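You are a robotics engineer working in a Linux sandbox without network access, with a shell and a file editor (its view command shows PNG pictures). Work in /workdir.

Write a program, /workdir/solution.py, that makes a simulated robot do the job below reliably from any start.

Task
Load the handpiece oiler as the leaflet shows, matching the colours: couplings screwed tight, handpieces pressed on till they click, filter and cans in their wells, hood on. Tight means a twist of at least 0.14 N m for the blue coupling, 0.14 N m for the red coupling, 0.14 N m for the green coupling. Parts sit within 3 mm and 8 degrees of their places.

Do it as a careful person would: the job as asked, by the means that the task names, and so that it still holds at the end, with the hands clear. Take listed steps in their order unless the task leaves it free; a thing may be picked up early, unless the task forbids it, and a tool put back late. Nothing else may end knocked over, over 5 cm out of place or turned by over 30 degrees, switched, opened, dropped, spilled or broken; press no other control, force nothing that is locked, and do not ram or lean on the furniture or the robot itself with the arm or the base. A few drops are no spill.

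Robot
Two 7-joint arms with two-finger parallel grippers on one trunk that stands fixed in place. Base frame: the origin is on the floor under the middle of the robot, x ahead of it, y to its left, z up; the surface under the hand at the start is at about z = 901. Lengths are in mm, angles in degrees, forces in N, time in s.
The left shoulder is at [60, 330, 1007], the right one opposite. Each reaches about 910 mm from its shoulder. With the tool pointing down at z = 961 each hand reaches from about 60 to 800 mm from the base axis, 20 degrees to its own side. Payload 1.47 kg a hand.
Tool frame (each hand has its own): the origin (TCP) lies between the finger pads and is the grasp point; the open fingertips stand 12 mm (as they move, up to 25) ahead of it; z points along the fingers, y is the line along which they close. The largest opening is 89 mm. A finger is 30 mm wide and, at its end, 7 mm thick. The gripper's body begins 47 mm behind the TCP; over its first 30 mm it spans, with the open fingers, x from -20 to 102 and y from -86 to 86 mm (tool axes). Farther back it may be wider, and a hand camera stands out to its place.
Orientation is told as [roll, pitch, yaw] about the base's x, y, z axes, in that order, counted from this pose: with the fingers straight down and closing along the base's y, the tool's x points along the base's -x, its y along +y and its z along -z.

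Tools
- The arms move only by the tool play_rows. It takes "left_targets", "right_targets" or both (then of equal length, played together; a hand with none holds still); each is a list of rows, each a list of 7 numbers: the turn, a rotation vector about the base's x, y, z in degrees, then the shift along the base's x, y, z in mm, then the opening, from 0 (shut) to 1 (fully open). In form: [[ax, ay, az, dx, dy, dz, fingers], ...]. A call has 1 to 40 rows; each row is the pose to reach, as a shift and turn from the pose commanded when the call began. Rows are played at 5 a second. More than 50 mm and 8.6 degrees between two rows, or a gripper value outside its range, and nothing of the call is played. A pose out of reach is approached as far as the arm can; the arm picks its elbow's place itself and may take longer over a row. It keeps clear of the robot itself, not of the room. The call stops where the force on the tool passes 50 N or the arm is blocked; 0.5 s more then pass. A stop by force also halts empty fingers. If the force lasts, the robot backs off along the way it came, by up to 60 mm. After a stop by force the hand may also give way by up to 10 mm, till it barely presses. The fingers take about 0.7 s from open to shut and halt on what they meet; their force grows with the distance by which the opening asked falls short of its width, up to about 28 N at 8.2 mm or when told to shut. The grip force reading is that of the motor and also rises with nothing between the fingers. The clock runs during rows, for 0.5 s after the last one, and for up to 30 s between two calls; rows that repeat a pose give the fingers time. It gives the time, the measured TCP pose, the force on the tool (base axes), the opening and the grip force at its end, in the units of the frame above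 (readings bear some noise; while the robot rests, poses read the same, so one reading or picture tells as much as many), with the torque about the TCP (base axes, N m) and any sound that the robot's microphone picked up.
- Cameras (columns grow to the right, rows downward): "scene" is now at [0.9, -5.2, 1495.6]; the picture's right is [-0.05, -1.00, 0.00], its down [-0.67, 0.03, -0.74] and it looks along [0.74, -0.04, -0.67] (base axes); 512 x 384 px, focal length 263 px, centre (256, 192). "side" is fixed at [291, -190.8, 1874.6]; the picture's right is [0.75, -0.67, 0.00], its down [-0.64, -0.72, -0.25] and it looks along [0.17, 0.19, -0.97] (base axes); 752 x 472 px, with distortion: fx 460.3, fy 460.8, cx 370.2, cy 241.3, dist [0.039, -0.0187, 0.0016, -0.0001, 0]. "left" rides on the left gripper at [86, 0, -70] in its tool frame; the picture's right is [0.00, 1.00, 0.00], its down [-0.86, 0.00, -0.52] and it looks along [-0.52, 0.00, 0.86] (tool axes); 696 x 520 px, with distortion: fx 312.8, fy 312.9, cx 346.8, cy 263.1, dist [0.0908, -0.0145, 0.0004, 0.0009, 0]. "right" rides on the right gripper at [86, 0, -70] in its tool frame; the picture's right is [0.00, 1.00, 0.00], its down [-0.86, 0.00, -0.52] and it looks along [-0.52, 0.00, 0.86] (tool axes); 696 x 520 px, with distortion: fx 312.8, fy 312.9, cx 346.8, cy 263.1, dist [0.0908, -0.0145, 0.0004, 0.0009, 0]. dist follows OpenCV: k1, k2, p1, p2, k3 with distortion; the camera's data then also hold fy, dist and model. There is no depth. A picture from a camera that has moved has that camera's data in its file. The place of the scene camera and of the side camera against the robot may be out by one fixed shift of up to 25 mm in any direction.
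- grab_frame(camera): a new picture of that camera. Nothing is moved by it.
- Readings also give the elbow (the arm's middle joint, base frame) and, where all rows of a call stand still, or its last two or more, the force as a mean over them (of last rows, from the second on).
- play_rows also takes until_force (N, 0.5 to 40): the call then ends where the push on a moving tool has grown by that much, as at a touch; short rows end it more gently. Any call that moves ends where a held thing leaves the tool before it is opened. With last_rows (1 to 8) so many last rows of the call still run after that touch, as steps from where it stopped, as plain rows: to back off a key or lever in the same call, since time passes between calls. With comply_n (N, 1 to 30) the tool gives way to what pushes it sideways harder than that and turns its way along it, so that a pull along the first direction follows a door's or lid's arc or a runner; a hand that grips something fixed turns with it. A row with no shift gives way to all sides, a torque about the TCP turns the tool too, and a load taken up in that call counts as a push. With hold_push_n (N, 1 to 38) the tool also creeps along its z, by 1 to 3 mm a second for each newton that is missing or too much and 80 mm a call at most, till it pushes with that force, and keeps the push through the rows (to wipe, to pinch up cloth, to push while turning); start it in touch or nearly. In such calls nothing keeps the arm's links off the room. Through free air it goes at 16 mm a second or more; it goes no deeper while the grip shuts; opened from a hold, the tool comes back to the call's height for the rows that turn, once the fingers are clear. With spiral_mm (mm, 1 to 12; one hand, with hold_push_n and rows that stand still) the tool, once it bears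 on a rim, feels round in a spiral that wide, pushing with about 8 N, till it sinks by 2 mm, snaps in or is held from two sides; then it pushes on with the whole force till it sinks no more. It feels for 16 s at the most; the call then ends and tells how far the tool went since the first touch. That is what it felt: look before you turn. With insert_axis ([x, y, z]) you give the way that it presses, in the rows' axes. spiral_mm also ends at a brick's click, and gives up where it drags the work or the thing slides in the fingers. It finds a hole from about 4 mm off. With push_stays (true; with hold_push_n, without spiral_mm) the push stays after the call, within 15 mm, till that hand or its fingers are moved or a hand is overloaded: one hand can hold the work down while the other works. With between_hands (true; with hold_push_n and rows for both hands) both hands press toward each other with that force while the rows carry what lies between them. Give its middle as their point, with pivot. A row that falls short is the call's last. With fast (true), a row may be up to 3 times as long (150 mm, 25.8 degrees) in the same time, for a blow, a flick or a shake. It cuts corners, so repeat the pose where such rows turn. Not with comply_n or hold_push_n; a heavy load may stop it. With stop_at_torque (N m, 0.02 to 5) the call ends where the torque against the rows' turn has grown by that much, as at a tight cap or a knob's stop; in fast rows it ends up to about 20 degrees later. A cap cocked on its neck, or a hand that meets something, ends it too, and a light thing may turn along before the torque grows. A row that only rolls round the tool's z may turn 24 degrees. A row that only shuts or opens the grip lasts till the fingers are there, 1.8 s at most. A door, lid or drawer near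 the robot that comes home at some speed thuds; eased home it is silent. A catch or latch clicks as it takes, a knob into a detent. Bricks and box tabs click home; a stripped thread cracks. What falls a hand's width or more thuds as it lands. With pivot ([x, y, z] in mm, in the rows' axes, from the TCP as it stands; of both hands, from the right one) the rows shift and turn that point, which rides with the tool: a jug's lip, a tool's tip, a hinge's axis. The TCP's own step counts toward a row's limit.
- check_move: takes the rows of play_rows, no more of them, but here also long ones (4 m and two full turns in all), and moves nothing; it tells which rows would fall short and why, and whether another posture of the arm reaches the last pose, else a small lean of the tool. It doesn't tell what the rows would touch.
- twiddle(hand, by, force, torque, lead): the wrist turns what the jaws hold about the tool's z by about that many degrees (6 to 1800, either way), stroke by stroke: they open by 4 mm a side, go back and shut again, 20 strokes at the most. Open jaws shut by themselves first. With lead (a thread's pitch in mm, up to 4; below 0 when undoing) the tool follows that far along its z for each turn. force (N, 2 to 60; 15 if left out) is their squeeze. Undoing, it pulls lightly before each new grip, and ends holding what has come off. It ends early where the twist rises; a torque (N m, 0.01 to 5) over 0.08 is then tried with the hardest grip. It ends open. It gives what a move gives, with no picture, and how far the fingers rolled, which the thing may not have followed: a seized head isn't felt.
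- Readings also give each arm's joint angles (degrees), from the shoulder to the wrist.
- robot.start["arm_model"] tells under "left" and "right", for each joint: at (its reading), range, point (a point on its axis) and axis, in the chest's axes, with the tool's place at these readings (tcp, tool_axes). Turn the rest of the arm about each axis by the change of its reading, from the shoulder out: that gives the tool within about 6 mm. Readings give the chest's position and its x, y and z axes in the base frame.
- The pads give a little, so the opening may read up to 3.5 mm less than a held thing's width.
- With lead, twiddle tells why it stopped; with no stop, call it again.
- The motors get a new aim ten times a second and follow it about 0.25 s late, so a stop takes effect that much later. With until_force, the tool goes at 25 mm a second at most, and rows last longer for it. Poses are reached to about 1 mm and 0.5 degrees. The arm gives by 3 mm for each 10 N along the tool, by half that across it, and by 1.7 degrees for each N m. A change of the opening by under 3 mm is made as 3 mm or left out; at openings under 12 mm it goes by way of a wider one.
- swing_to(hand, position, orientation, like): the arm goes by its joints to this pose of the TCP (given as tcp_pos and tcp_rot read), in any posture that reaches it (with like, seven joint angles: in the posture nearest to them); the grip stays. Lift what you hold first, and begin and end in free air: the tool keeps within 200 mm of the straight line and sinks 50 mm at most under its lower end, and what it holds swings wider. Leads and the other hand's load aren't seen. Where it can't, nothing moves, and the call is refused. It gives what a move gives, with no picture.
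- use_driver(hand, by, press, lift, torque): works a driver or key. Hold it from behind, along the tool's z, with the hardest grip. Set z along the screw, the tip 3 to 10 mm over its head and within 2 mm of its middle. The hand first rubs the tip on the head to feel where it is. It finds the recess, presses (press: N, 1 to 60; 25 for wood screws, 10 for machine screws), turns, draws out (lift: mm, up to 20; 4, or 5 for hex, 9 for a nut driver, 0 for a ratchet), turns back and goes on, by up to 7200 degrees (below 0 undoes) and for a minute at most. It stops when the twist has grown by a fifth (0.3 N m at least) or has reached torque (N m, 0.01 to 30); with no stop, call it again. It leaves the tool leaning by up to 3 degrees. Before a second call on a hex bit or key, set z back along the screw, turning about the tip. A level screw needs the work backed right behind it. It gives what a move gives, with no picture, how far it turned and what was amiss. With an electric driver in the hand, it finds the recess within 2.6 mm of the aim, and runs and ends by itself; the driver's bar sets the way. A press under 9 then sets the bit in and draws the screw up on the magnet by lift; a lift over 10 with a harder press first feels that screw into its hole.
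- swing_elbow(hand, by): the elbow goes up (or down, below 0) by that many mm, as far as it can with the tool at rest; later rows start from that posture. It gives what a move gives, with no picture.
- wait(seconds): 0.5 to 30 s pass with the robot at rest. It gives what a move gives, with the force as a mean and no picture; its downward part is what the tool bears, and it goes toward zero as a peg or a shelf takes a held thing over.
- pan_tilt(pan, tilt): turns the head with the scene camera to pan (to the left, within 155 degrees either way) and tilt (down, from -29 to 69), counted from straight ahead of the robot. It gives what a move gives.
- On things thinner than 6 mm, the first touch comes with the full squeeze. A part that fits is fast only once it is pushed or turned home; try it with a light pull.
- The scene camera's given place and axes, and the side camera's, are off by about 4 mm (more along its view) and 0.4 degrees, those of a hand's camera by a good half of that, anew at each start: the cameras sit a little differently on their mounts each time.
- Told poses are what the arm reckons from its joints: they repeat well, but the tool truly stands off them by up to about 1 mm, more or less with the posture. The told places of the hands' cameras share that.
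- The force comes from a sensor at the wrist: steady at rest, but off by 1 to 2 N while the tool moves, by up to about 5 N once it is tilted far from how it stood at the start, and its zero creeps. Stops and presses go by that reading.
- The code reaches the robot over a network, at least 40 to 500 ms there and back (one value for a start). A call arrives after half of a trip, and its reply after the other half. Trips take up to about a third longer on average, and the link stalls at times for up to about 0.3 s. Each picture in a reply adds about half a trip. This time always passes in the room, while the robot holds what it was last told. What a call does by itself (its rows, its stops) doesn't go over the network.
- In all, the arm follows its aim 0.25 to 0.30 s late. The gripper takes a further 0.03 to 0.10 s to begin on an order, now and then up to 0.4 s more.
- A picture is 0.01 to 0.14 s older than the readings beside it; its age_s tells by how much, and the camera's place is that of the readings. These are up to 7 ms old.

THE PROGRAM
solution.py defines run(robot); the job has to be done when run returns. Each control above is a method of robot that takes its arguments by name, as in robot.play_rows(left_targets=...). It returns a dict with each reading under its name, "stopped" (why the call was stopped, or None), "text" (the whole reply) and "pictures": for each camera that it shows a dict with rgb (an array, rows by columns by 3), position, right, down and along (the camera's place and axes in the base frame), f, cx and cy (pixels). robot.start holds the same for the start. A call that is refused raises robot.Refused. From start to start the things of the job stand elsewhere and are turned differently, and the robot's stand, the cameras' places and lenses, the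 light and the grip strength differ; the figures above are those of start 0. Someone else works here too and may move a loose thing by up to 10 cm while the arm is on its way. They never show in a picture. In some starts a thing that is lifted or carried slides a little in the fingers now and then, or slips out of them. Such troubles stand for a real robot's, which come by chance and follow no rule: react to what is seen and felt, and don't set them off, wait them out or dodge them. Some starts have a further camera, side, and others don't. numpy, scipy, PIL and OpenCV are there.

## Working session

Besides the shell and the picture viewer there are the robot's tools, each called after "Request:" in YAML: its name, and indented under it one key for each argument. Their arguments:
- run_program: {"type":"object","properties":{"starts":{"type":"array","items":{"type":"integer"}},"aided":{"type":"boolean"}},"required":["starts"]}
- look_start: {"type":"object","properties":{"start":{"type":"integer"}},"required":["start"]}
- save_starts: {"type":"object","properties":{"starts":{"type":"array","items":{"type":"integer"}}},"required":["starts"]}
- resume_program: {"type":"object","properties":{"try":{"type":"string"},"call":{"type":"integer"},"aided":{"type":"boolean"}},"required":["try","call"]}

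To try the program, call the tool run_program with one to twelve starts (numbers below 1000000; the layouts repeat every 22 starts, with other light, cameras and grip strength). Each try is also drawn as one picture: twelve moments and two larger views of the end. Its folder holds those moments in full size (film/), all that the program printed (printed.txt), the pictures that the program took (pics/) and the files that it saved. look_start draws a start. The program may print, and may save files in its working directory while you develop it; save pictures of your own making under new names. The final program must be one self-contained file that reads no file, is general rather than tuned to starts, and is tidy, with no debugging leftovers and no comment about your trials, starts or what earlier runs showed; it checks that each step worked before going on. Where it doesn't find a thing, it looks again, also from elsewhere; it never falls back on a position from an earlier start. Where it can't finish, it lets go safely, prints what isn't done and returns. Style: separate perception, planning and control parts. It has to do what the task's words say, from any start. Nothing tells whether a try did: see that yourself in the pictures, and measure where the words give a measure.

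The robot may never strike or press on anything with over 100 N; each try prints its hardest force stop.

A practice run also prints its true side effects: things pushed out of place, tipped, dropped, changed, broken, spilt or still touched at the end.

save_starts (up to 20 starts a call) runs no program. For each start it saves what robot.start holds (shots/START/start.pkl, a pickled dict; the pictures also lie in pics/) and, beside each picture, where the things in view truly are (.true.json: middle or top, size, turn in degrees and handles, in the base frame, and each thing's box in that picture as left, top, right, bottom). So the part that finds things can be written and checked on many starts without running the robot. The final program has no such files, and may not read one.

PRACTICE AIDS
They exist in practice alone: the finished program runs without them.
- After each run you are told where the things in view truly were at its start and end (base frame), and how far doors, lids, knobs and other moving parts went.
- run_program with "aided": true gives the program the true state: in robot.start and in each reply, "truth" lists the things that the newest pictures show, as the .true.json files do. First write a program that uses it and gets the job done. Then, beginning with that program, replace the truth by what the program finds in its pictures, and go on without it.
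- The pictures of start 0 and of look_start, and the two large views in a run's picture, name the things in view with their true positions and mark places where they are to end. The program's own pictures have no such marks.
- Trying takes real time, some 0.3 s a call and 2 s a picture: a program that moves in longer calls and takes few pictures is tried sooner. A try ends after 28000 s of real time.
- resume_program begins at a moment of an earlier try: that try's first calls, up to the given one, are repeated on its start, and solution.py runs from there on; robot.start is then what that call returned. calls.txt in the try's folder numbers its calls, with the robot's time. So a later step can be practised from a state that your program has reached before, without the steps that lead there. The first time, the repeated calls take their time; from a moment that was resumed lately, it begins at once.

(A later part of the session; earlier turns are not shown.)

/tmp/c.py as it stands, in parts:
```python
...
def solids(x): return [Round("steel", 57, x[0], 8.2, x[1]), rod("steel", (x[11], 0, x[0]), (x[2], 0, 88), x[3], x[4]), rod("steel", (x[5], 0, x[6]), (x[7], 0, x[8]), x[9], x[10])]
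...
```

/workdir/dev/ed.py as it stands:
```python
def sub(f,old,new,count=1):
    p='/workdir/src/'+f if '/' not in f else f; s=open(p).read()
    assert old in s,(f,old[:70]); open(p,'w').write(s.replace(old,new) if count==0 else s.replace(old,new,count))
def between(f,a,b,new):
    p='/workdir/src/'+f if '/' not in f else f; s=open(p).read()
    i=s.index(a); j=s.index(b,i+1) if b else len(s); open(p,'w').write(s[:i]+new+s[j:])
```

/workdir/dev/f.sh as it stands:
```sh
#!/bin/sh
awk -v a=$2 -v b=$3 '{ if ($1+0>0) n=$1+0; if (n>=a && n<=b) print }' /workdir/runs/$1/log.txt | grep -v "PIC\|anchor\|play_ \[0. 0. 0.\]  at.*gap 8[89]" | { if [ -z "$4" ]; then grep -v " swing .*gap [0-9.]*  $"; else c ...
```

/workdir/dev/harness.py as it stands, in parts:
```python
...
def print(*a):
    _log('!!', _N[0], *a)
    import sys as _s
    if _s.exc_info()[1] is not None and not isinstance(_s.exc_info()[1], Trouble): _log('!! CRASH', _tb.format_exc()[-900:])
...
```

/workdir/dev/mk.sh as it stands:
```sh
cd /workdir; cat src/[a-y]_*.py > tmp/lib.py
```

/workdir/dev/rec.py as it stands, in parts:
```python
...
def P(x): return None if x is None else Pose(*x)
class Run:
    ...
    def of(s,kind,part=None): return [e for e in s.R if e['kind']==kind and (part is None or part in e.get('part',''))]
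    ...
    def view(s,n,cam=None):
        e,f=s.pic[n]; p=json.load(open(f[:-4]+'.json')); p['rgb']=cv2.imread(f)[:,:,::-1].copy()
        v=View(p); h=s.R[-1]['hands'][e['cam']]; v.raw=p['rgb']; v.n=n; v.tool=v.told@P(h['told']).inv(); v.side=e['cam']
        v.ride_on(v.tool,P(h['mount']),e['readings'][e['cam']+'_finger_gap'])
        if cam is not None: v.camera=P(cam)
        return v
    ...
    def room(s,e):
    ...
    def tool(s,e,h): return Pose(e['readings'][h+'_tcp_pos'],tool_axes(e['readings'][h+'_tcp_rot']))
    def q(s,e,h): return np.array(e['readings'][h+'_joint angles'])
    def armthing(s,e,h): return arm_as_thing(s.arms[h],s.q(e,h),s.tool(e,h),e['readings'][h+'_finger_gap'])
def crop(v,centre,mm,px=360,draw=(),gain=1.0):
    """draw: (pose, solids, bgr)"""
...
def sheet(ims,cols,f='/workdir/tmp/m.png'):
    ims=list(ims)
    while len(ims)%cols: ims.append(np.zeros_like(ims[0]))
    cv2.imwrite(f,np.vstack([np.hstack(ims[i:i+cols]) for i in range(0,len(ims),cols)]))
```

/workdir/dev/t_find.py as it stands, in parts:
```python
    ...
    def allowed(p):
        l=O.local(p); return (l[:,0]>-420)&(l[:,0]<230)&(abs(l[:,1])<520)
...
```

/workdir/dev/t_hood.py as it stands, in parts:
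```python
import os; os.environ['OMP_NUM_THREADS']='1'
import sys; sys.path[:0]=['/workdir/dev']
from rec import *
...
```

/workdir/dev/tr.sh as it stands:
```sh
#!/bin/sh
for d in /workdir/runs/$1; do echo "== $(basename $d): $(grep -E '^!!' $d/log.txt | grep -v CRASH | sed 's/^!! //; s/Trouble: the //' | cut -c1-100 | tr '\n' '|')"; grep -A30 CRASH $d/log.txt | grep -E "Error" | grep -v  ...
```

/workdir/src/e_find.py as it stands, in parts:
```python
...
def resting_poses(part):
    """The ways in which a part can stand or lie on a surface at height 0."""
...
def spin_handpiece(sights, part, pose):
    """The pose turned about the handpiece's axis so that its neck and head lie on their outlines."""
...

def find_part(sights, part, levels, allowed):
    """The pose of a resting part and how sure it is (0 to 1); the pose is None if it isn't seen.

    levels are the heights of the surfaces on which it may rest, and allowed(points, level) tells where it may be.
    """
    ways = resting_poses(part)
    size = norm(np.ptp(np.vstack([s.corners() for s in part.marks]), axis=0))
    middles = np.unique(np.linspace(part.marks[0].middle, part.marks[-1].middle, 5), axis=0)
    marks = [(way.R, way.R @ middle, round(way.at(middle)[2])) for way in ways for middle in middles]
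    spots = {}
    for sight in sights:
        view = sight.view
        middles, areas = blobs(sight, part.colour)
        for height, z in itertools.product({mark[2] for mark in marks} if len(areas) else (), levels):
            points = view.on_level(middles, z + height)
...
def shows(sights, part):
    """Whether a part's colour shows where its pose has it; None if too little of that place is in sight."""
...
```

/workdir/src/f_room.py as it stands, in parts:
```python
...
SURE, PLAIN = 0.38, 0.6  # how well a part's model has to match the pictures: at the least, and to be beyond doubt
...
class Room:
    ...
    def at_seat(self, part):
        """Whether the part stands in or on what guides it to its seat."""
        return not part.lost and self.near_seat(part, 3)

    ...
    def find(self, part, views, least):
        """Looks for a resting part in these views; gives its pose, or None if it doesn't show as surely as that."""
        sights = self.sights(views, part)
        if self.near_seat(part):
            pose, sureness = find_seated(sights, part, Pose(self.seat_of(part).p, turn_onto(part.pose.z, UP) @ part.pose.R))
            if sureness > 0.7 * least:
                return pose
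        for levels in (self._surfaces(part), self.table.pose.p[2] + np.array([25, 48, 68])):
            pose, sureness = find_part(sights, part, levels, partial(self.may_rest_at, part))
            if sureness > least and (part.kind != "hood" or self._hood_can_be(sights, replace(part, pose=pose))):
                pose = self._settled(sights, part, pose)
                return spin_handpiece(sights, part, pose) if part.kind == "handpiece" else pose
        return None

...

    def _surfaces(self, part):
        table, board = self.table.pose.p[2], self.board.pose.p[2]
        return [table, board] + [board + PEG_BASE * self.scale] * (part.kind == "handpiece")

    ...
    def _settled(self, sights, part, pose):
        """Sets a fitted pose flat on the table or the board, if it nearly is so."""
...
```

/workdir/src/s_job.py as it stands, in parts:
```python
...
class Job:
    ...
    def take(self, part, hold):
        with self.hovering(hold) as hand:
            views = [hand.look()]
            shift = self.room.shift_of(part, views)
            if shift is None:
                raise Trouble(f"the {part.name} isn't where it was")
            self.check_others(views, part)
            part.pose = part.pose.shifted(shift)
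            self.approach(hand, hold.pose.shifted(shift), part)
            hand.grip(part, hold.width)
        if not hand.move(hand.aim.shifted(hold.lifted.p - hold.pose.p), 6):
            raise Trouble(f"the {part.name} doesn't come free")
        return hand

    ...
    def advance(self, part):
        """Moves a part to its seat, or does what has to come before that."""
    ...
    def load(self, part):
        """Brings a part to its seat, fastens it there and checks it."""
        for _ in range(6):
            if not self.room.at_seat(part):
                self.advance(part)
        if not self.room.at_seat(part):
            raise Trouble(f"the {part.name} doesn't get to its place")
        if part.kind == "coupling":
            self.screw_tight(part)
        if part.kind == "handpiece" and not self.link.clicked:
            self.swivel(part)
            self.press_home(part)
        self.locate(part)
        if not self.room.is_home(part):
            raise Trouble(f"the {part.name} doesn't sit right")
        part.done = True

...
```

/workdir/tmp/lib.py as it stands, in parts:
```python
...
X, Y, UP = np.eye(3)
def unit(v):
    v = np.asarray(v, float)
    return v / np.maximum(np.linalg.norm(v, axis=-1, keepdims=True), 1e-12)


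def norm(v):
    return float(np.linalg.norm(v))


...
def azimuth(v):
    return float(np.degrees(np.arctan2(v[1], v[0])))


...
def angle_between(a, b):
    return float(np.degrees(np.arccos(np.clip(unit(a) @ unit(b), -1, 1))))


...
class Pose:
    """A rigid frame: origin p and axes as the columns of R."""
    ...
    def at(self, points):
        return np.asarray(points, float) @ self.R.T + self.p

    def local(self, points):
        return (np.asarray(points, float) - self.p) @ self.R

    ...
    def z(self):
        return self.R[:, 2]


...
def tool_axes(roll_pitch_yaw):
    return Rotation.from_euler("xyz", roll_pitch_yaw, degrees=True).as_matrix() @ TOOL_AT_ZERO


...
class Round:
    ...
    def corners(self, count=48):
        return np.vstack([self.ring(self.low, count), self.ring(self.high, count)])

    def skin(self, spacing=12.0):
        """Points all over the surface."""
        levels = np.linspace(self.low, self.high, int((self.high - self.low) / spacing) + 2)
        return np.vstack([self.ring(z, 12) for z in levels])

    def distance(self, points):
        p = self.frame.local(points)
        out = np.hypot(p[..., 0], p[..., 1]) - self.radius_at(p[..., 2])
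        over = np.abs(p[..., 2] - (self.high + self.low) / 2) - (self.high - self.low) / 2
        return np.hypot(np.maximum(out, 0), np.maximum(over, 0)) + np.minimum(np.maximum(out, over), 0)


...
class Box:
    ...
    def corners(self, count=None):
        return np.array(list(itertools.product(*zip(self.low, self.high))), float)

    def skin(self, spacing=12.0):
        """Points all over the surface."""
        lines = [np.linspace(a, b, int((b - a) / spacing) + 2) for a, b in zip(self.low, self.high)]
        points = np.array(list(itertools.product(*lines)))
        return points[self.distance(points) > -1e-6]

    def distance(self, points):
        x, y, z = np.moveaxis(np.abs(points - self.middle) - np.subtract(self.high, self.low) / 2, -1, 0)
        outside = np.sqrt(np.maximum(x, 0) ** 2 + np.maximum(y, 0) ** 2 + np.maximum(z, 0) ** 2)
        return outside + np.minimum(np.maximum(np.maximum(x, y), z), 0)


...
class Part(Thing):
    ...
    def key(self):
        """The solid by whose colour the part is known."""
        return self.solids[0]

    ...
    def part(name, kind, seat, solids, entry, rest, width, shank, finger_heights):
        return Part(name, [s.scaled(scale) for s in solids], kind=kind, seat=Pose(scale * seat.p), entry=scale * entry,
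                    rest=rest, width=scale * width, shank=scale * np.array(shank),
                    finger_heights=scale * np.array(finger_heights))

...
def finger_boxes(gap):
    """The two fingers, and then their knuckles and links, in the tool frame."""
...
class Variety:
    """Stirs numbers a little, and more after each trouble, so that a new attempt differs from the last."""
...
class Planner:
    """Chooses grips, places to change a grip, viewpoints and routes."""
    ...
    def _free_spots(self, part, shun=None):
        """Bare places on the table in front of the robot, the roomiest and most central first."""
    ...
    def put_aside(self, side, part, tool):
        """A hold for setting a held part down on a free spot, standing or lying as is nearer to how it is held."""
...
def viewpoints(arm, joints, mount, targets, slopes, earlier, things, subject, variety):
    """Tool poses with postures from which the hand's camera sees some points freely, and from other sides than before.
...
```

View /workdir/tmp/m.png

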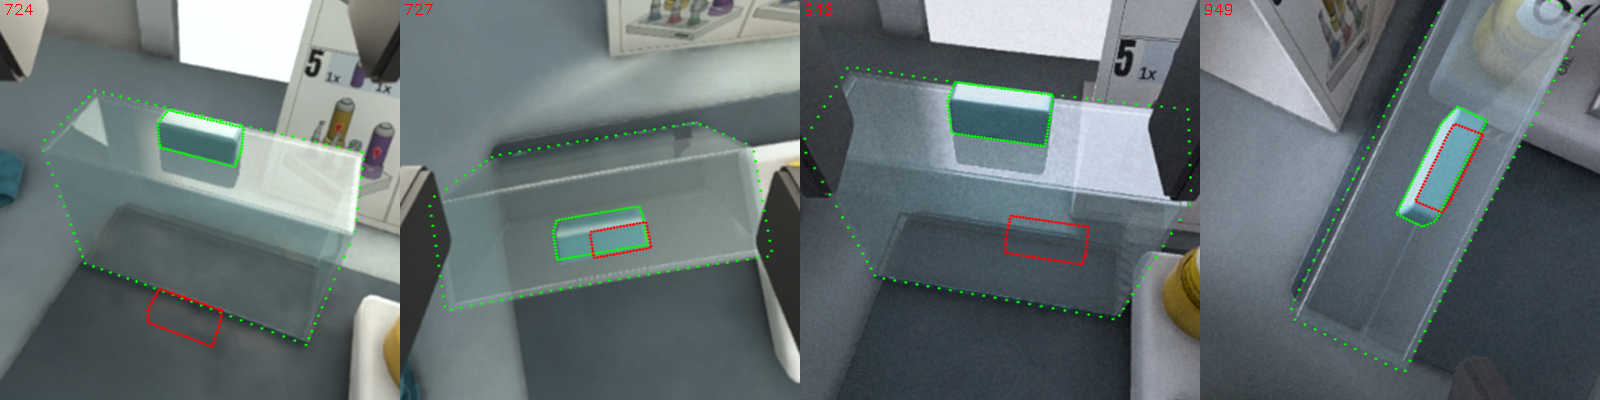

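```bash
cd /workdir && cat > tmp/e.py <<'EOF'
import sys; sys.path[:0]=['/workdir/dev']
from ed import *
sub('e_find.py','''def find_part(sights, part, levels, allowed):
    """The pose of a resting part and how sure it is (0 to 1); the pose is None if it isn't seen.

    levels are the heights of the surfaces on which it may rest, and allowed(points, level) tells where it may be.
    """
    ways = resting_poses(part)
''','''def find_part(sights, part, ways, levels, allowed):
    """The pose of a part that rests in one of these ways, and how sure it is (0 to 1); None if it isn't seen.

    levels are the heights of the surfaces on which it may rest, and allowed(points, level) tells where it may be.
    """
''')
between('f_room.py','''        for levels in (self._surfaces(part), self.table''','''    def _surfaces''','''        for ways, levels, needed in self._searches(part, least):
            pose, sureness = find_part(sights, part, ways, levels, partial(self.may_rest_at, part))
            if sureness > needed and (part.kind != "hood" or self._hood_can_be(sights, part, pose)):
                pose = self._settled(sights, part, pose)
                return spin_handpiece(sights, part, pose) if part.kind == "handpiece" else pose
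        return None

    def _searches(self, part, least):
        """How and at what heights to look for a part, the likeliest first, each with how well it has to match."""
        ways, heights = resting_poses(part), (self._surfaces(part), self.table.pose.p[2] + np.array([25, 48, 68]))
        if part.kind != "hood":
            return [(ways, levels, least) for levels in heights]
        standing, lying = ([way for way in ways if (way.z[2] > 0.5) == upright] for upright in (True, False))
        last_resort = [(lying, levels, PLAIN) for levels in heights if least < PLAIN]
        return [(standing, levels, least) for levels in heights] + last_resort

    def _hood_can_be(self, sights, hood, pose):
        """The hood is known by its knob alone. At a new place that has to show twice, with room for the body."""
        new = hood.lost or norm(pose.p - hood.pose.p) > 15
        body = pose.at(hood.solids[1].skin())
        return (sum(bool(shows([sight], replace(hood, pose=pose))) for sight in sights) >= 2 * new
                and min(t.distance(body).min() for t in self.fixed if t.name in ("oiler", "leaflet", "table")) > -15)

''')
sub('s_job.py','''            if shift is None:
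                raise''','''            if shift is None:
                part.lost = True
                raise''')
sub('s_job.py','''        for _ in range(6):
            if not self.room.at_seat(part):
                self.advance(part)
        if not self.room.at_seat(part):
            raise''','''        for _ in range(6):
            self.advance(part)
            if self.room.at_seat(part):
                break
        else:
            raise''')
EOF
python3 tmp/e.py && sh dev/mk.sh && python3 dev/t_hood.py '017_*' '016_*' | grep -E "LOST|t[1-9]|e[0-9][0-9]|start(56|64)"
```

```text
017_start46 33L e1.8 t0 y0.2 s86; 795 e1.1 t0 y-0.4 s86; 962 e1.1 t0 y0.1 s90
017_start47 33L e1.4 t0 y-0.1 s83; 822 e1.9 t0 y0.1 s92
017_start53 33L e2.0 t0 y-0.5 s78; 738 e1.4 t0 y-0.2 s82
017_start55 33L e2.2 t0 y0.6 s74; 750 e0.7 t0 y0.2 s82; 808 e1.9 t0 y0.2 s91
017_start56 33L e3.3 t0 y-0.6 s60; 727 e3.1 t0 y-0.1 s69; 770 LOST [ 0  0  0  0  7 27]; 803L e1.1 t0 y-1.0 s68; 811 e3.2 t0 y-0.4 s86; 852L e3.2 t0 y-0.1 s68; 859 e3.2 t0 y-0.4 s77
017_start57 33L e1.3 t0 y-0.1 s93; 647 e1.8 t0 y-0.9 s93
017_start58 33L e2.4 t0 y1.2 s55; 679 e1.6 t0 y-0.2 s84
017_start59 33L e1.7 t0 y0.2 s72; 868 e1.1 t0 y0.0 s80
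017_start62 33L e1.8 t0 y0.8 s71; 728 e0.9 t0 y0.8 s89
017_start63 33L e3.0 t0 y-0.5 s70; 701 e3.4 t0 y-0.4 s96
017_start64 33L e1.3 t0 y-0.7 s74; 949 e1.4 t0 y-0.1 s58
017_start66 33L e1.1 t0 y0.5 s85; 834 e1.3 t0 y0.5 s87
016_start10 27L e1.8 t0 y-0.5 s75; 827 e1.6 t0 y-0.4 s93
016_start11 27L e1.9 t0 y-0.0 s73; 61L e1.9 t0 y0.2 s75; 95L e1.8 t0 y0.2 s69; 129L e1.9 t0 y-0.1 s78; 163L e1.7 t0 y-0.3 s78; 198L e1.7 t0 y-0.3 s78
016_start14 27L LOST [72 50 72 50 34 33]; 107L LOST [71 61 71 61 26 42]; 152L LOST [73 53 73 53 32 42]; 240L LOST [64 20 64 20 31 50]; 349L LOST [36 24 36 24 25 64]; 386L LOST [12 16 12 16 60 46]
016_start15 27L e0.7 t0 y0.1 s92; 166L e0.7 t0 y-0.8 s91; 744L e0.8 t0 y0.2 s91; 956 e1.0 t0 y0.3 s92
016_start17 27L e2.6 t0 y0.2 s80; 729L e2.6 t0 y0.3 s78; 743 e2.6 t0 y-0.3 s82
016_start19 27L e3.1 t0 y-0.3 s73; 202L e3.0 t0 y-0.9 s63; 745 e3.6 t0 y-0.4 s79; 845L LOST [74 65 74 65 25 73]; 851 e3.8 t0 y-1.3 s80
016_start2 27L e1.2 t0 y-1.2 s84; 174L e1.4 t0 y-1.2 s85; 700 e0.4 t0 y1.8 s71; 861 e1.1 t0 y2.0 s85; 959L LOST [19 15 19 15 35 29]; 966L LOST [18 11 18 11 50 43]; 973 LOST [ 0  0  0  0  0 22]; 1000L LOST [12 13 12 13 10 29]; 1007L LOST [88 41 88 41 18 42]; 1013 e1.0 t0 y-0.5 s89
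016_start21 27L e1.3 t0 y-0.3 s80; 69L e1.3 t0 y0.3 s82; 711 e1.3 t0 y0.2 s82
016_start22 27L e1.2 t0 y1.5 s70; 665L e1.2 t0 y1.7 s70; 870 e1.2 t0 y0.4 s80; 959L LOST [12 15 12 15 69 65]; 966 LOST [ 0  0  0  0 43 27]; 997L LOST [69 79 69 79 26 48]; 1005 e0.9 t0 y0.2 s93
016_start27 27L e1.8 t0 y0.1 s87; 686 e1.8 t0 y-0.3 s88
016_start3 27L e1.3 t0 y-0.5 s79; 59L e1.7 t0 y-0.3 s84; 91L e1.4 t0 y-0.3 s86; 124L e1.4 t0 y-0.4 s82; 158L e1.8 t0 y-0.4 s81; 192L e1.7 t0 y-0.1 s80
016_start30 27L e2.4 t0 y-0.2 s70; 715 e1.4 t0 y-0.3 s74
```

```bash
cd /workdir && sh dev/f.sh 017_start64 52 100 | cut -c1-220; grep -h spiral_mm runs/017_*/log.txt runs/016_*/log.txt | sed -E 's/.*gap [0-9.]+ //' | cut -c1-230 | sort | uniq -c | sort -rn | head -30
```

```text
 find_held blue coupling sure 0.66 slid [-1. 0.4 -3.1] 0.0 foot [571.6 115.7 974.7] tilt 0.3 az 125 yaw -160.4 seatoff [-1.4 -1.5 24.3] | TRUE(59) err [0.5 -1.2 2.2] tilt 0 yaw -66
60 101 r play_ [1.3 1.5 -1.7] uf8 at [558.5 113.0 995.8] F [0.3 -0.4 -0.5] gap 27.3 
61 104 r play_ [0. 0. -22.] uf4 at [558.8 112.6 986.6] F [0.7 0.1 0.9] gap 27.3 STOP
62 113 r play_ [0. 0. 0.] SPIRAL at [558.5 111.1 981.5] F [0.8 -0.3 1.2] gap 26.7 STOP
63 114 r play_ [-0. 2. 14.2] at [558.4 113.2 995.3] F [0.6 -0.1 -0.1] gap 26.7 
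 find_held blue coupling sure 0.67 slid [-0.4 0.6 -0. ] 0.0 foot [572.9 118.7 972.7] tilt 0.2 az -75 yaw -160.2 seatoff [0.2 1.4 22.3] | TRUE(72) err [1. -0.4 3.2] tilt 0 yaw -62
73 126 r play_ [-0.1 -1.3 0.3] uf8 at [558.5 112.1 995.4] F [0.5 0.0 -0.2] gap 26.7 
74 129 r play_ [0. 0. -22.] uf4 at [558.7 110.9 982.1] F [1.0 -0.5 -0.1] gap 26.7 STOP
75 146 r play_ [0. 0. 0.] SPIRAL at [558.0 111.5 980.9] F [4.8 -3.3 3.7] gap 26.7 {'': [-0.5 0.6 -0.8]}
76 147 r play_ [0. 0. 2.3] at [557.9 111.7 981.0] F [6.9 -0.6 0.0] gap 26.7 
77 148 r play_ [0.4 0.1 15. ] at [553.6 115.2 994.5] F [0.4 0.2 -0.3] gap 26.7 
 find_held blue coupling sure 0.67 slid [-0.3 0.5 0.5] 0.0 foot [568.6 120.5 971.9] tilt 0.1 az 30 yaw -159.9 seatoff [-3.9 3.6 21.5] | TRUE(86) err [1.7 -0.5 2.4] tilt 0 yaw -59
87 160 r play_ [4.2 -3.3 1. ] uf8 at [557.7 111.6 995.8] F [0.7 -0.1 -0.1] gap 26.7 
88 163 r play_ [0. 0. -22.] uf4 at [558.4 110.8 981.6] F [0.5 -0.3 0.0] gap 26.7 STOP
89 168 r play_ [0. 0. 0.] SPIRAL at [558.2 110.8 981.3] F [0.6 -0.4 0.9] gap 26.7 STOP
90 169 r play_ [-0.4 1.1 14.2] at [557.8 111.9 995.2] F [0.6 0.0 0.0] gap 26.7 
92 173 r play_ [0. 0. 45.] at [557.3 112.6 1040.3] F [0.7 -0.4 -0.4] gap 26.7 
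!! 92 Trouble: the blue coupling doesn't go into its place.
93 177 r play_ [0. 0. -145.3] uf4 at [557.3 113.1 986.0] F [0.2 -0.4 1.0] gap 26.7 STOP
94 178 r play_ [0. 0. 0.] at [557.3 113.0 986.0] F [0.5 -0.1 0.1] gap 46.8 
95 180 r play_ [-39.4 -14.5 60. ] at [517.5 98.3 1045.7] F [0.5 -0.2 0.1] gap 46.8 
      1 stopped in row 2 (right hand): it sank and bears again, or is held from two sides; the commanded pose is now t {'the right tool went since the first touch': [3.4, -3.2, -5.9]}
      1 stopped in row 2 (right hand): it sank and bears again, or is held from two sides; the commanded pose is now t {'the right tool went since the first touch': [1.5, 0.0, -4.5]}
      1 stopped in row 2 (right hand): it sank and bears again, or is held from two sides; the commanded pose is now t {'the right tool went since the first touch': [-2.6, 3.3, -13.4]}
      1 stopped in row 2 (right hand): it sank and bears again, or is held from two sides; the commanded pose is now t {'the right tool went since the first touch': [-0.5, 0.2, -5.3]}
      1 stopped in row 2 (right hand): it sank and bears again, or is held from two sides; the commanded pose is now t {'the right tool went since the first touch': [-0.3, -1.8, -4.9]}
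      1 stopped in row 2 (right hand): it sank and bears again, or is held from two sides; the commanded pose is now t {'the right tool went since the first touch': [-0.2, 0.0, -0.2]}
      1 stopped in row 2 (right hand): it sank and bears again, or is held from two sides; the commanded pose is now t {'the right tool went since the first touch': [-0.2, -3.1, -5.9]}
      1 stopped in row 2 (left hand): it sank and bears again, or is held from two sides; the commanded pose is now th {'the left tool went since the first touch': [3.6, -0.3, -7.6], 'stops so far': '1, the hardest at 71 N'}
      1 stopped in row 2 (left hand): it sank and bears again, or is held from two sides; the commanded pose is now th {'the left tool went since the first touch': [0.4, 0.0, -10.1]}
      1 stopped in row 2 (left hand): it sank and bears again, or is held from two sides; the commanded pose is now th {'the left tool went since the first touch': [0.3, -0.7, -9.9]}
      1 stopped in row 2 (left hand): it sank and bears again, or is held from two sides; the commanded pose is now th {'the left tool went since the first touch': [0.2, 0.3, -10.2]}
      1 stopped in row 2 (left hand): it sank and bears again, or is held from two sides; the commanded pose is now th {'the left tool went since the first touch': [0.1, 0.0, -9.6]}
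      1 stopped in row 2 (left hand): it sank and bears again, or is held from two sides; the commanded pose is now th {'the left tool went since the first touch': [-3.8, -0.1, -7.1]}
      1 stopped in row 2 (left hand): it sank and bears again, or is held from two sides; the commanded pose is now th {'the left tool went since the first touch': [-1.1, -3.8, -6.8]}
      1 stopped in row 2 (left hand): it sank and bears again, or is held from two sides; the commanded pose is now th {'the left tool went since the first touch': [-0.2, -0.1, -8.8]}
      1  {'the right tool went since the first touch': [0.6, 0.3, 0.0]}
      1  {'the right tool went since the first touch': [0.2, -0.8, -1.2]}
      1  {'the right tool went since the first touch': [-0.6, 1.7, -0.1]}
      1  {'the right tool went since the first touch': [-0.5, 0.6, -0.8]}
      1  {'the left tool went since the first touch': [2.8, 0.1, -1.1]}
      1  {'the left tool went since the first touch': [1.7, 0.1, -0.7]}
      1  {'the left tool went since the first touch': [0.3, 1.3, -0.3]}
      1  {'the left tool went since the first touch': [-2.7, -0.5, 0.1]}
      1  {'the left tool went since the first touch': [-2.5, -0.6, 0.1]}
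      1  {'the left tool went since the first touch': [-1.8, 0.6, -0.2]}
      1  {'the left tool went since the first touch': [-0.4, 0.6, 0.1]}
      1  {'the left tool went since the first touch': [-0.3, 0.5, 0.0]}
```

```bash
cd /workdir && cat > tmp/x.py <<'EOF'
import sys; sys.path[:0]=['/workdir/dev']
from rec import *
import time
for d in sorted(glob.glob('/workdir/runs/017_*')):
    r=Run(d); out=[]
    seen=set()
    for e in r.of('held'):
        if e['part'] in seen: continue
        seen.add(e['part'])
        room=r.room(e); p=room.P[e['part']]; side=[h for h in e['hands'] if e['hands'][h]['load']][0]; oth='left' if side=='right' else 'right'
        pl=Planner(room,r.arms,Variety())
        h=pl.put_aside(side,p,r.tool(e,side))
        s=''
        if not h: s+=' NOASIDE(%d spots)'%len(pl._free_spots(p))
        if p.kind=='coupling':
            things=room.things()+[r.armthing(e,side)]
            for sl in((45,75),(35,75)):
                v=viewpoints(r.arms[oth],r.q(e,oth),P(e['hands'][oth]['mount']),p.pose.at([8*UP,p.key.middle]),sl,[],things,p,Variety())
                s+=' %d'%len(v)
            s+=' '+str([round(angle_between(P(c).p-p.pose.p,UP)) for n,c in e['views']])
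        if s: out.append(p.name[:12]+s)
    print(d[-7:],'; '.join(out))
EOF
python3 tmp/x.py
```

```text
start46 blue couplin NOASIDE(41 spots) 5 5 [33, 18, 32]; red coupling NOASIDE(41 spots) 5 5 [33, 23, 32]; green coupli NOASIDE(41 spots) 4 5 [34, 23, 33]
start47 blue couplin NOASIDE(19 spots) 5 5 [33, 18, 32]; red coupling 5 5 [18, 64, 22]; green coupli NOASIDE(28 spots) 5 5 [34, 22, 34]
start53 blue couplin 5 5 [18, 17, 22]; red coupling NOASIDE(39 spots) 5 5 [34, 22, 31]; green coupli 2 5 [18, 17, 23]
start55 blue couplin NOASIDE(26 spots) 3 5 [34, 17, 33]; red coupling NOASIDE(30 spots) 5 5 [33, 22, 34]; green coupli NOASIDE(31 spots) 5 5 [23, 18, 31]
start56 blue couplin NOASIDE(38 spots) 3 5 [35, 22, 34]; red coupling NOASIDE(40 spots) 2 5 [19, 22, 33]; green coupli NOASIDE(40 spots) 5 5 [35, 23, 32]
start57 blue couplin NOASIDE(39 spots) 3 5 [20, 15, 32]; red coupling NOASIDE(41 spots) 2 5 [15, 15, 32]; green coupli NOASIDE(41 spots) 5 5 [18, 18, 98]
start58 blue couplin NOASIDE(33 spots) 4 5 [20, 23, 34]; red coupling NOASIDE(33 spots) 2 5 [15, 15, 32]; green coupli NOASIDE(37 spots) 5 5 [18, 63, 33]
start59 blue couplin NOASIDE(19 spots) 5 5 [33, 23, 33]; red coupling NOASIDE(23 spots) 2 5 [18, 20, 32]; green coupli NOASIDE(28 spots) 5 5 [18, 64, 33]
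start62 blue couplin NOASIDE(33 spots) 4 5 [34, 23, 32]; red coupling NOASIDE(33 spots) 3 5 [35, 22, 32]; green coupli NOASIDE(33 spots) 4 5 [35, 22, 32]
start63 blue couplin 1 5 [19, 15, 24]; red coupling NOASIDE(35 spots) 5 5 [18, 18, 97]; green coupli NOASIDE(35 spots) 5 5 [24, 18, 33]
start64 blue couplin NOASIDE(24 spots) 5 5 [33, 23, 105]; red coupling NOASIDE(29 spots) 3 5 [33, 18, 32]; green coupli NOASIDE(29 spots) 3 5 [35, 23, 34]
start66 blue couplin NOASIDE(27 spots) 3 5 [34, 22, 33]; red coupling 5 5 [24, 62, 28]; green coupli NOASIDE(31 spots) 2 5 [18, 18, 96]; mist filter NOASIDE(33 spots)
```

```bash
cd /workdir && sh dev/tr.sh 017_start46; grep -B9 "fingers met something" runs/017_start46/log.txt | grep -v "PIC\|anchor" | sed -E 's/stopped in row.*/STOP/' | cut -c1-190 | head -40
```

```text
== 017_start46: 55 fingers met something on their way to the blue coupling.|103 fingers met something on their way to the blue coupling.|153 fingers met something on their way to the blue coupling.|200 fingers met something on their way to the blue coupling.|1015 The oiler is loaded.|1015 calls 1015 sim 2141 s real 2781 s cpu 298 done 10|
    find blue coupling foot [490.3  27.7 912.7] tilt 90.0 az 72 yaw -108.2 | TRUE(49) err [ 1.6 -0.2  0.7] tilt 90 yaw 163 (0.4s)
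    next_move blue coupling: l lean 0 cam -108 open 40 -> l lean 0 cam -45 open 40 seat False merit 2.0 (6.9s)
50 117 l play_ [0. 0. 0.]  at [416.0, -7.9, 984.1] [0.2, 0.2, 30.1] F [0.1, -0.5, 0.7] [0.07, 0.0, 0.0] gap 40.9  
51 118 l swing   at [493.4, 36.3, 994.1] [-0.1, -0.1, 71.9] q [ 37   9  -3 101   0  70 -74] gap 40.9  
    shift_of [-0.1  0.   0. ] foot [490.2  27.8 912.7] tilt 90.0 az 72 yaw -108.2 | TRUE(53) err [ 1.5 -0.2  0.7] tilt 90 yaw 163 (0.0s)
54 124 l play_ [ -0.1   0.  -60.1] {'until_force': 4.0} at [492.6, 34.9, 949.4] [-0.2, -0.1, 71.8] F [-0.1, -0.1, 0.1] [0.0, -0.04, -0.01] gap 40.9 STOP
55 126 l play_ [-0.  -0.  45.3]  at [492.5, 35.5, 994.9] [-0.2, -0.1, 71.7] F [-0.1, 0.1, 0.1] [-0.02, -0.03, -0.01] gap 40.9  
!! 55 Trouble: the fingers met something on their way to the blue coupling.
--
    find blue coupling foot [486.9  28.3 912.7] tilt 90.0 az 75 yaw -105.4 | TRUE(96) err [-0.6  0.6  0.7] tilt 90 yaw -107 (0.3s)
    next_move blue coupling: l lean 9 cam 74 open 40 -> l lean 80 cam 33 open 40 seat True merit 1.2 (1.2s)
97 204 l play_ [0. 0. 0.]  at [506.7, -30.7, 1012.7] [-0.1, -15.0, 105.1] F [-0.5, 0.2, 0.3] [-0.04, -0.09, -0.02] gap 41.2  
98 209 l swing   at [494.0, 53.2, 1114.2] [0.0, -10.0, -105.4] q [ 33   6  -5  87  10  85 102] gap 41.2  
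99 211 l swing   at [493.3, 53.2, 983.7] [-0.1, -9.9, -105.5] q [ 32   6  -4 108  11  64  98] gap 41.2  
    shift_of [ 0.4 -0.6  0. ] foot [487.3  27.7 912.7] tilt 90.0 az 75 yaw -105.4 | TRUE(101) err [-0.2  0.   0.7] tilt 90 yaw -107 (0.0s)
102 216 l play_ [ -0.9  -5.2 -54.8] {'until_force': 4.0} at [494.0, 49.7, 953.1] [0.1, -9.9, -105.4] F [-0.5, -0.5, 0.4] [0.06, -0.05, 0.0] gap 41.2 STOP
103 217 l play_ [ 0.7  2.6 30.9]  at [494.2, 53.3, 984.5] [0.1, -9.9, -105.4] F [-0.1, -0.2, -0.7] [0.01, -0.02, -0.01] gap 41.2  
!! 103 Trouble: the fingers met something on their way to the blue coupling.
--
145 294 l swing   at [494.1, 311.6, 1118.7] [-2.7, 4.0, 137.9] q [  2 -12   0 106   1  81 -40] gap 88.7  
146 297 l swing   at [300.6, 520.0, 1199.9] [0.2, 10.1, -145.1] q [-37 -35  -1 112   0  93  -3] gap 88.7  
147 298 r play_ [0. 0. 0.]  at [300.6, -519.8, 1200.2] [0.1, 10.1, 145.0] F [-0.3, -0.2, 0.0] [0.04, -0.05, 0.01] gap 41.2  
148 302 r swing   at [517.2, -319.6, 1135.0] [2.6, -0.1, -160.6] q [  2  -3   1  93  -2  90 -17] gap 41.2  
149 304 r swing   at [493.4, 50.3, 984.0] [0.2, -10.1, -105.6] q [ 43  29   1  74  -6  86 -30] gap 41.2  
    shift_of [0.3 1.3 0. ] foot [487.6  29.5 912.7] tilt 90.0 az 74 yaw -105.7 | TRUE(151) err [0.2 1.8 0.7] tilt 90 yaw -107 (0.0s)
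152 308 r play_ [ -1.   -3.3 -55.1] {'until_force': 4.0} at [492.5, 47.9, 950.4] [0.2, -10.0, -105.8] F [-1.3, -0.7, 0.6] [0.02, -0.01, -0.01] gap 41.2 STOP
153 310 r play_ [ 0.8  2.9 33.9]  at [493.7, 50.0, 983.7] [0.2, -10.0, -105.7] F [-0.4, -0.4, -0.5] [0.05, -0.05, 0.01] gap 41.2  
!! 153 Trouble: the fingers met something on their way to the blue coupling.
--
    find blue coupling foot [486.7  28.6 912.7] tilt 90.0 az 74 yaw 74.0 | TRUE(194) err [-0.6  0.9  0.7] tilt 90 yaw -107 (0.3s)
    next_move blue coupling: l lean 10 cam 73 open 40 -> l lean 80 cam 33 open 40 seat True merit 1.3 (1.2s)
195 387 l play_ [0. 0. 0.]  at [431.5, -4.2, 1050.1] [0.0, -14.9, 120.1] F [-0.1, 0.1, -0.1] [-0.01, -0.03, 0.0] gap 41.2  
196 391 l swing   at [494.0, 53.0, 988.2] [0.0, -10.2, -106.0] q [ 34   6  -6 107  12  65  98] gap 41.2  
    shift_of [ 0.5 -1.3  0. ] foot [487.2  27.3 912.7] tilt 90.0 az 74 yaw 74.0 | TRUE(198) err [-0.1 -0.4  0.7] tilt 90 yaw -107 (0.0s)
199 396 l play_ [ -0.8  -5.9 -54.8] {'until_force': 4.0} at [494.0, 48.7, 953.1] [0.1, -10.1, -106.1] F [0.1, -0.1, 0.2] [-0.01, -0.02, -0.01] gap 41.2 STOP
200 397 l play_ [ 0.8  2.9 35. ]  at [494.6, 52.8, 988.1] [0.1, -10.1, -106.1] F [-0.2, -0.5, -0.6] [0.06, -0.05, -0.01] gap 41.2  
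!! 200 Trouble: the fingers met something on their way to the blue coupling.
```

```bash
cd /workdir && cat > tmp/x.py <<'EOF'
import sys; sys.path[:0]=['/workdir/dev']
from rec import *
for d in sorted(glob.glob('/workdir/runs/017_*'))[:6]:
    r=Run(d); e=r.of('plan')[0]; room=r.room(e); t=e['truth']['handpiece oiler']
    print(d[-7:], room.oiler.pose.local(t['centre']), np.array(t['size'])/room.scale, round(room.scale,3), room.board.solids[0].low[0])
r=Run('017_start46')
ims=[]
for n,pos,rot,gap in((53,[492.6, 34.9, 949.4],[-0.2, -0.1, 71.8],40.9),(101,[494.0, 49.7, 953.1],[0.1, -9.9, -105.4],41.2),(151,[492.5, 47.9, 950.4],[0.2, -10.0, -105.8],41.2),(198,[494.0, 48.7, 953.1],[0.1, -10.1, -106.1],41.2)):
    e=r.at(n,'shift'); room=r.room(e); tool=Pose(pos,tool_axes(rot)); t=e['truth']['handpiece oiler']
    print(n,room.oiler.pose.local(t['centre']),azimuth(room.oiler.pose.x),t['yaw']+90)
    for b in finger_boxes(gap)[:2]:
        c=room.oiler.pose.local(tool.at(b.corners())); print('   ',c.min(0),c.max(0),[(t.name,round(t.distance(tool.at(b.skin(2))).min(),1)) for t in room.things() if t.distance(tool.at(b.skin(2))).min()<15])
    v=r.view(n); ims.append(crop(v,room.P['blue coupling'].centre,60,400,[(room.oiler.pose,room.oiler.solids[6:7],(0,255,0)),(room.P['blue coupling'].pose,room.P['blue coupling'].solids,(0,0,255)),(tool,finger_boxes(gap)[:2],(255,0,255))]))
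sheet(ims,4)
EOF
python3 tmp/x.py
```

```text
start46 [-0.3 -0.8 28.7] [203.8 175.8  62.1] 0.967 -131.0
start47 [-0.3  0.1 33.5] [203.8 175.8  61.7] 1.069 -136.0
start53 [-0.3  0.2 31.9] [204.2 176.4  62.3] 1.043 -132.5
start55 [-0.   1.  34.8] [203.5 175.2  62.2] 1.061 -138.5
start56 [-1.4  1.1 32.2] [204.3 176.2  61.5] 0.959 -135.5
start57 [-0.2 -0.9 30.1] [204.5 176.2  61.8] 0.988 -139.5
53 [-0.3 -0.8 28.7] 3.0839246616027904 3.0
    [-151.4  -36.1   25.2] [-132.9   -5.2   64.3] [('blue coupling', np.float64(11.8))]
    [-105.9  -53.9   25.4] [-87.4 -23.   64.5] [('oiler', np.float64(2.3)), ('blue coupling', np.float64(11.9))]
101 [-0.3 -0.8 28.8] 3.0781282392349842 3.0
    [-103.6  -41.7   27. ] [-84.6  -4.8  70.6] [('oiler', np.float64(1.1))]
    [-150.3  -26.2   26.9] [-131.3   10.8   70.5] [('blue coupling', np.float64(13.7))]
151 [-0.  -0.7 28.6] 3.1139979687774724 3.0
    [-105.1  -43.6   24.1] [-85.9  -6.6  67.8] [('oiler', np.float64(2.3)), ('blue coupling', np.float64(12.6))]
    [-151.7  -27.7   24. ] [-132.5    9.3   67.6] [('blue coupling', np.float64(12.9))]
198 [-0.1 -0.8 28.6] 3.051343808381518 3.0
    [-103.8  -43.2   26.8] [-84.4  -6.2  70.4] [('oiler', np.float64(0.9))]
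    [-150.3  -27.1   26.7] [-130.8    9.9   70.4] [('blue coupling', np.float64(13.3))]
```

View /workdir/tmp/m.png

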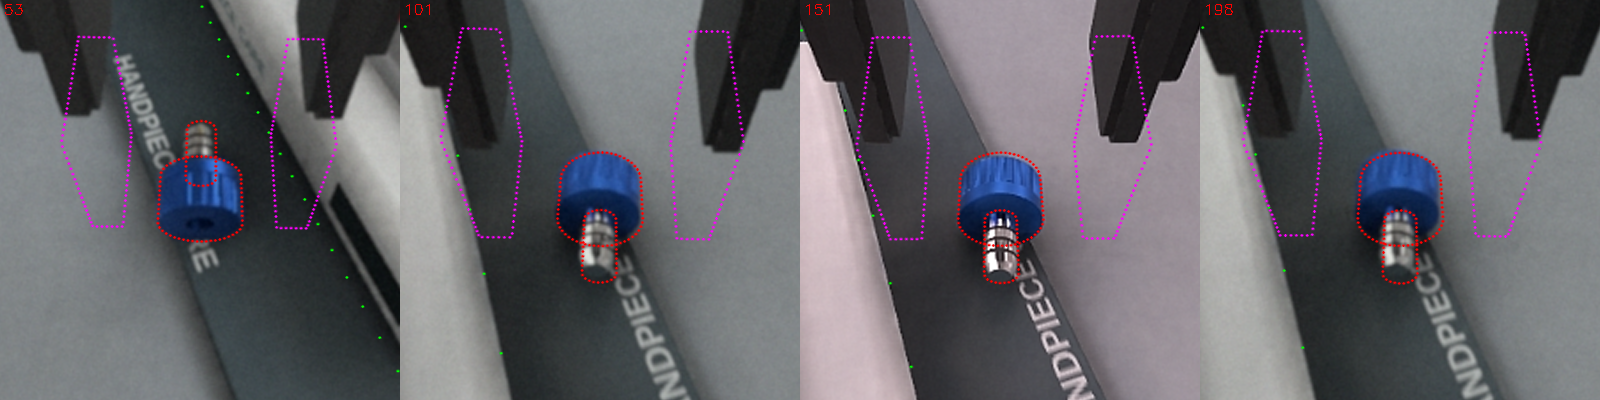

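```bash
cd /workdir && cat > tmp/x.py <<'EOF'
import sys; sys.path[:0]=['/workdir/dev']
from rec import *
ims=[]
r=Run('017_start46')
for n in(101,):
    v=r.view(n); gap=r.pic[n][0]['readings'][v.side+'_finger_gap']
    ims.append(crop(v,v.tool.at([0,gap/2+8,5]),25,530,[(v.tool,finger_boxes(gap)[:4:2],(255,0,255))],2.0))
# helper views that look along the tool's x
C=[]
for d in sorted(glob.glob('/workdir/runs/017_*')):
    r=Run(d)
    for e in r.of('held'):
        tool=P(e['tool'])
        for n,c in e['views'][:-1]:
            w=unit(tool.local(P(c).p)); C.append((abs(w[1])+0.3*abs(w[2]),d,n,e,c))
C.sort(key=lambda c:c[0])
for s,d,n,e,c in C[:2]:
    r=Run(d); v=r.view(n,c); side=[h for h in e['hands'] if e['hands'][h]['load']][0]; gap=e['readings'][side+'_finger_gap']; tool=P(e['tool'])
    ims.append(crop(v,tool.at([0,0,0]),45,530,[(tool,finger_boxes(gap)[:4],(255,0,255))],2.0))
sheet(ims,3)
EOF
python3 tmp/x.py
```

```text
(no output)
```

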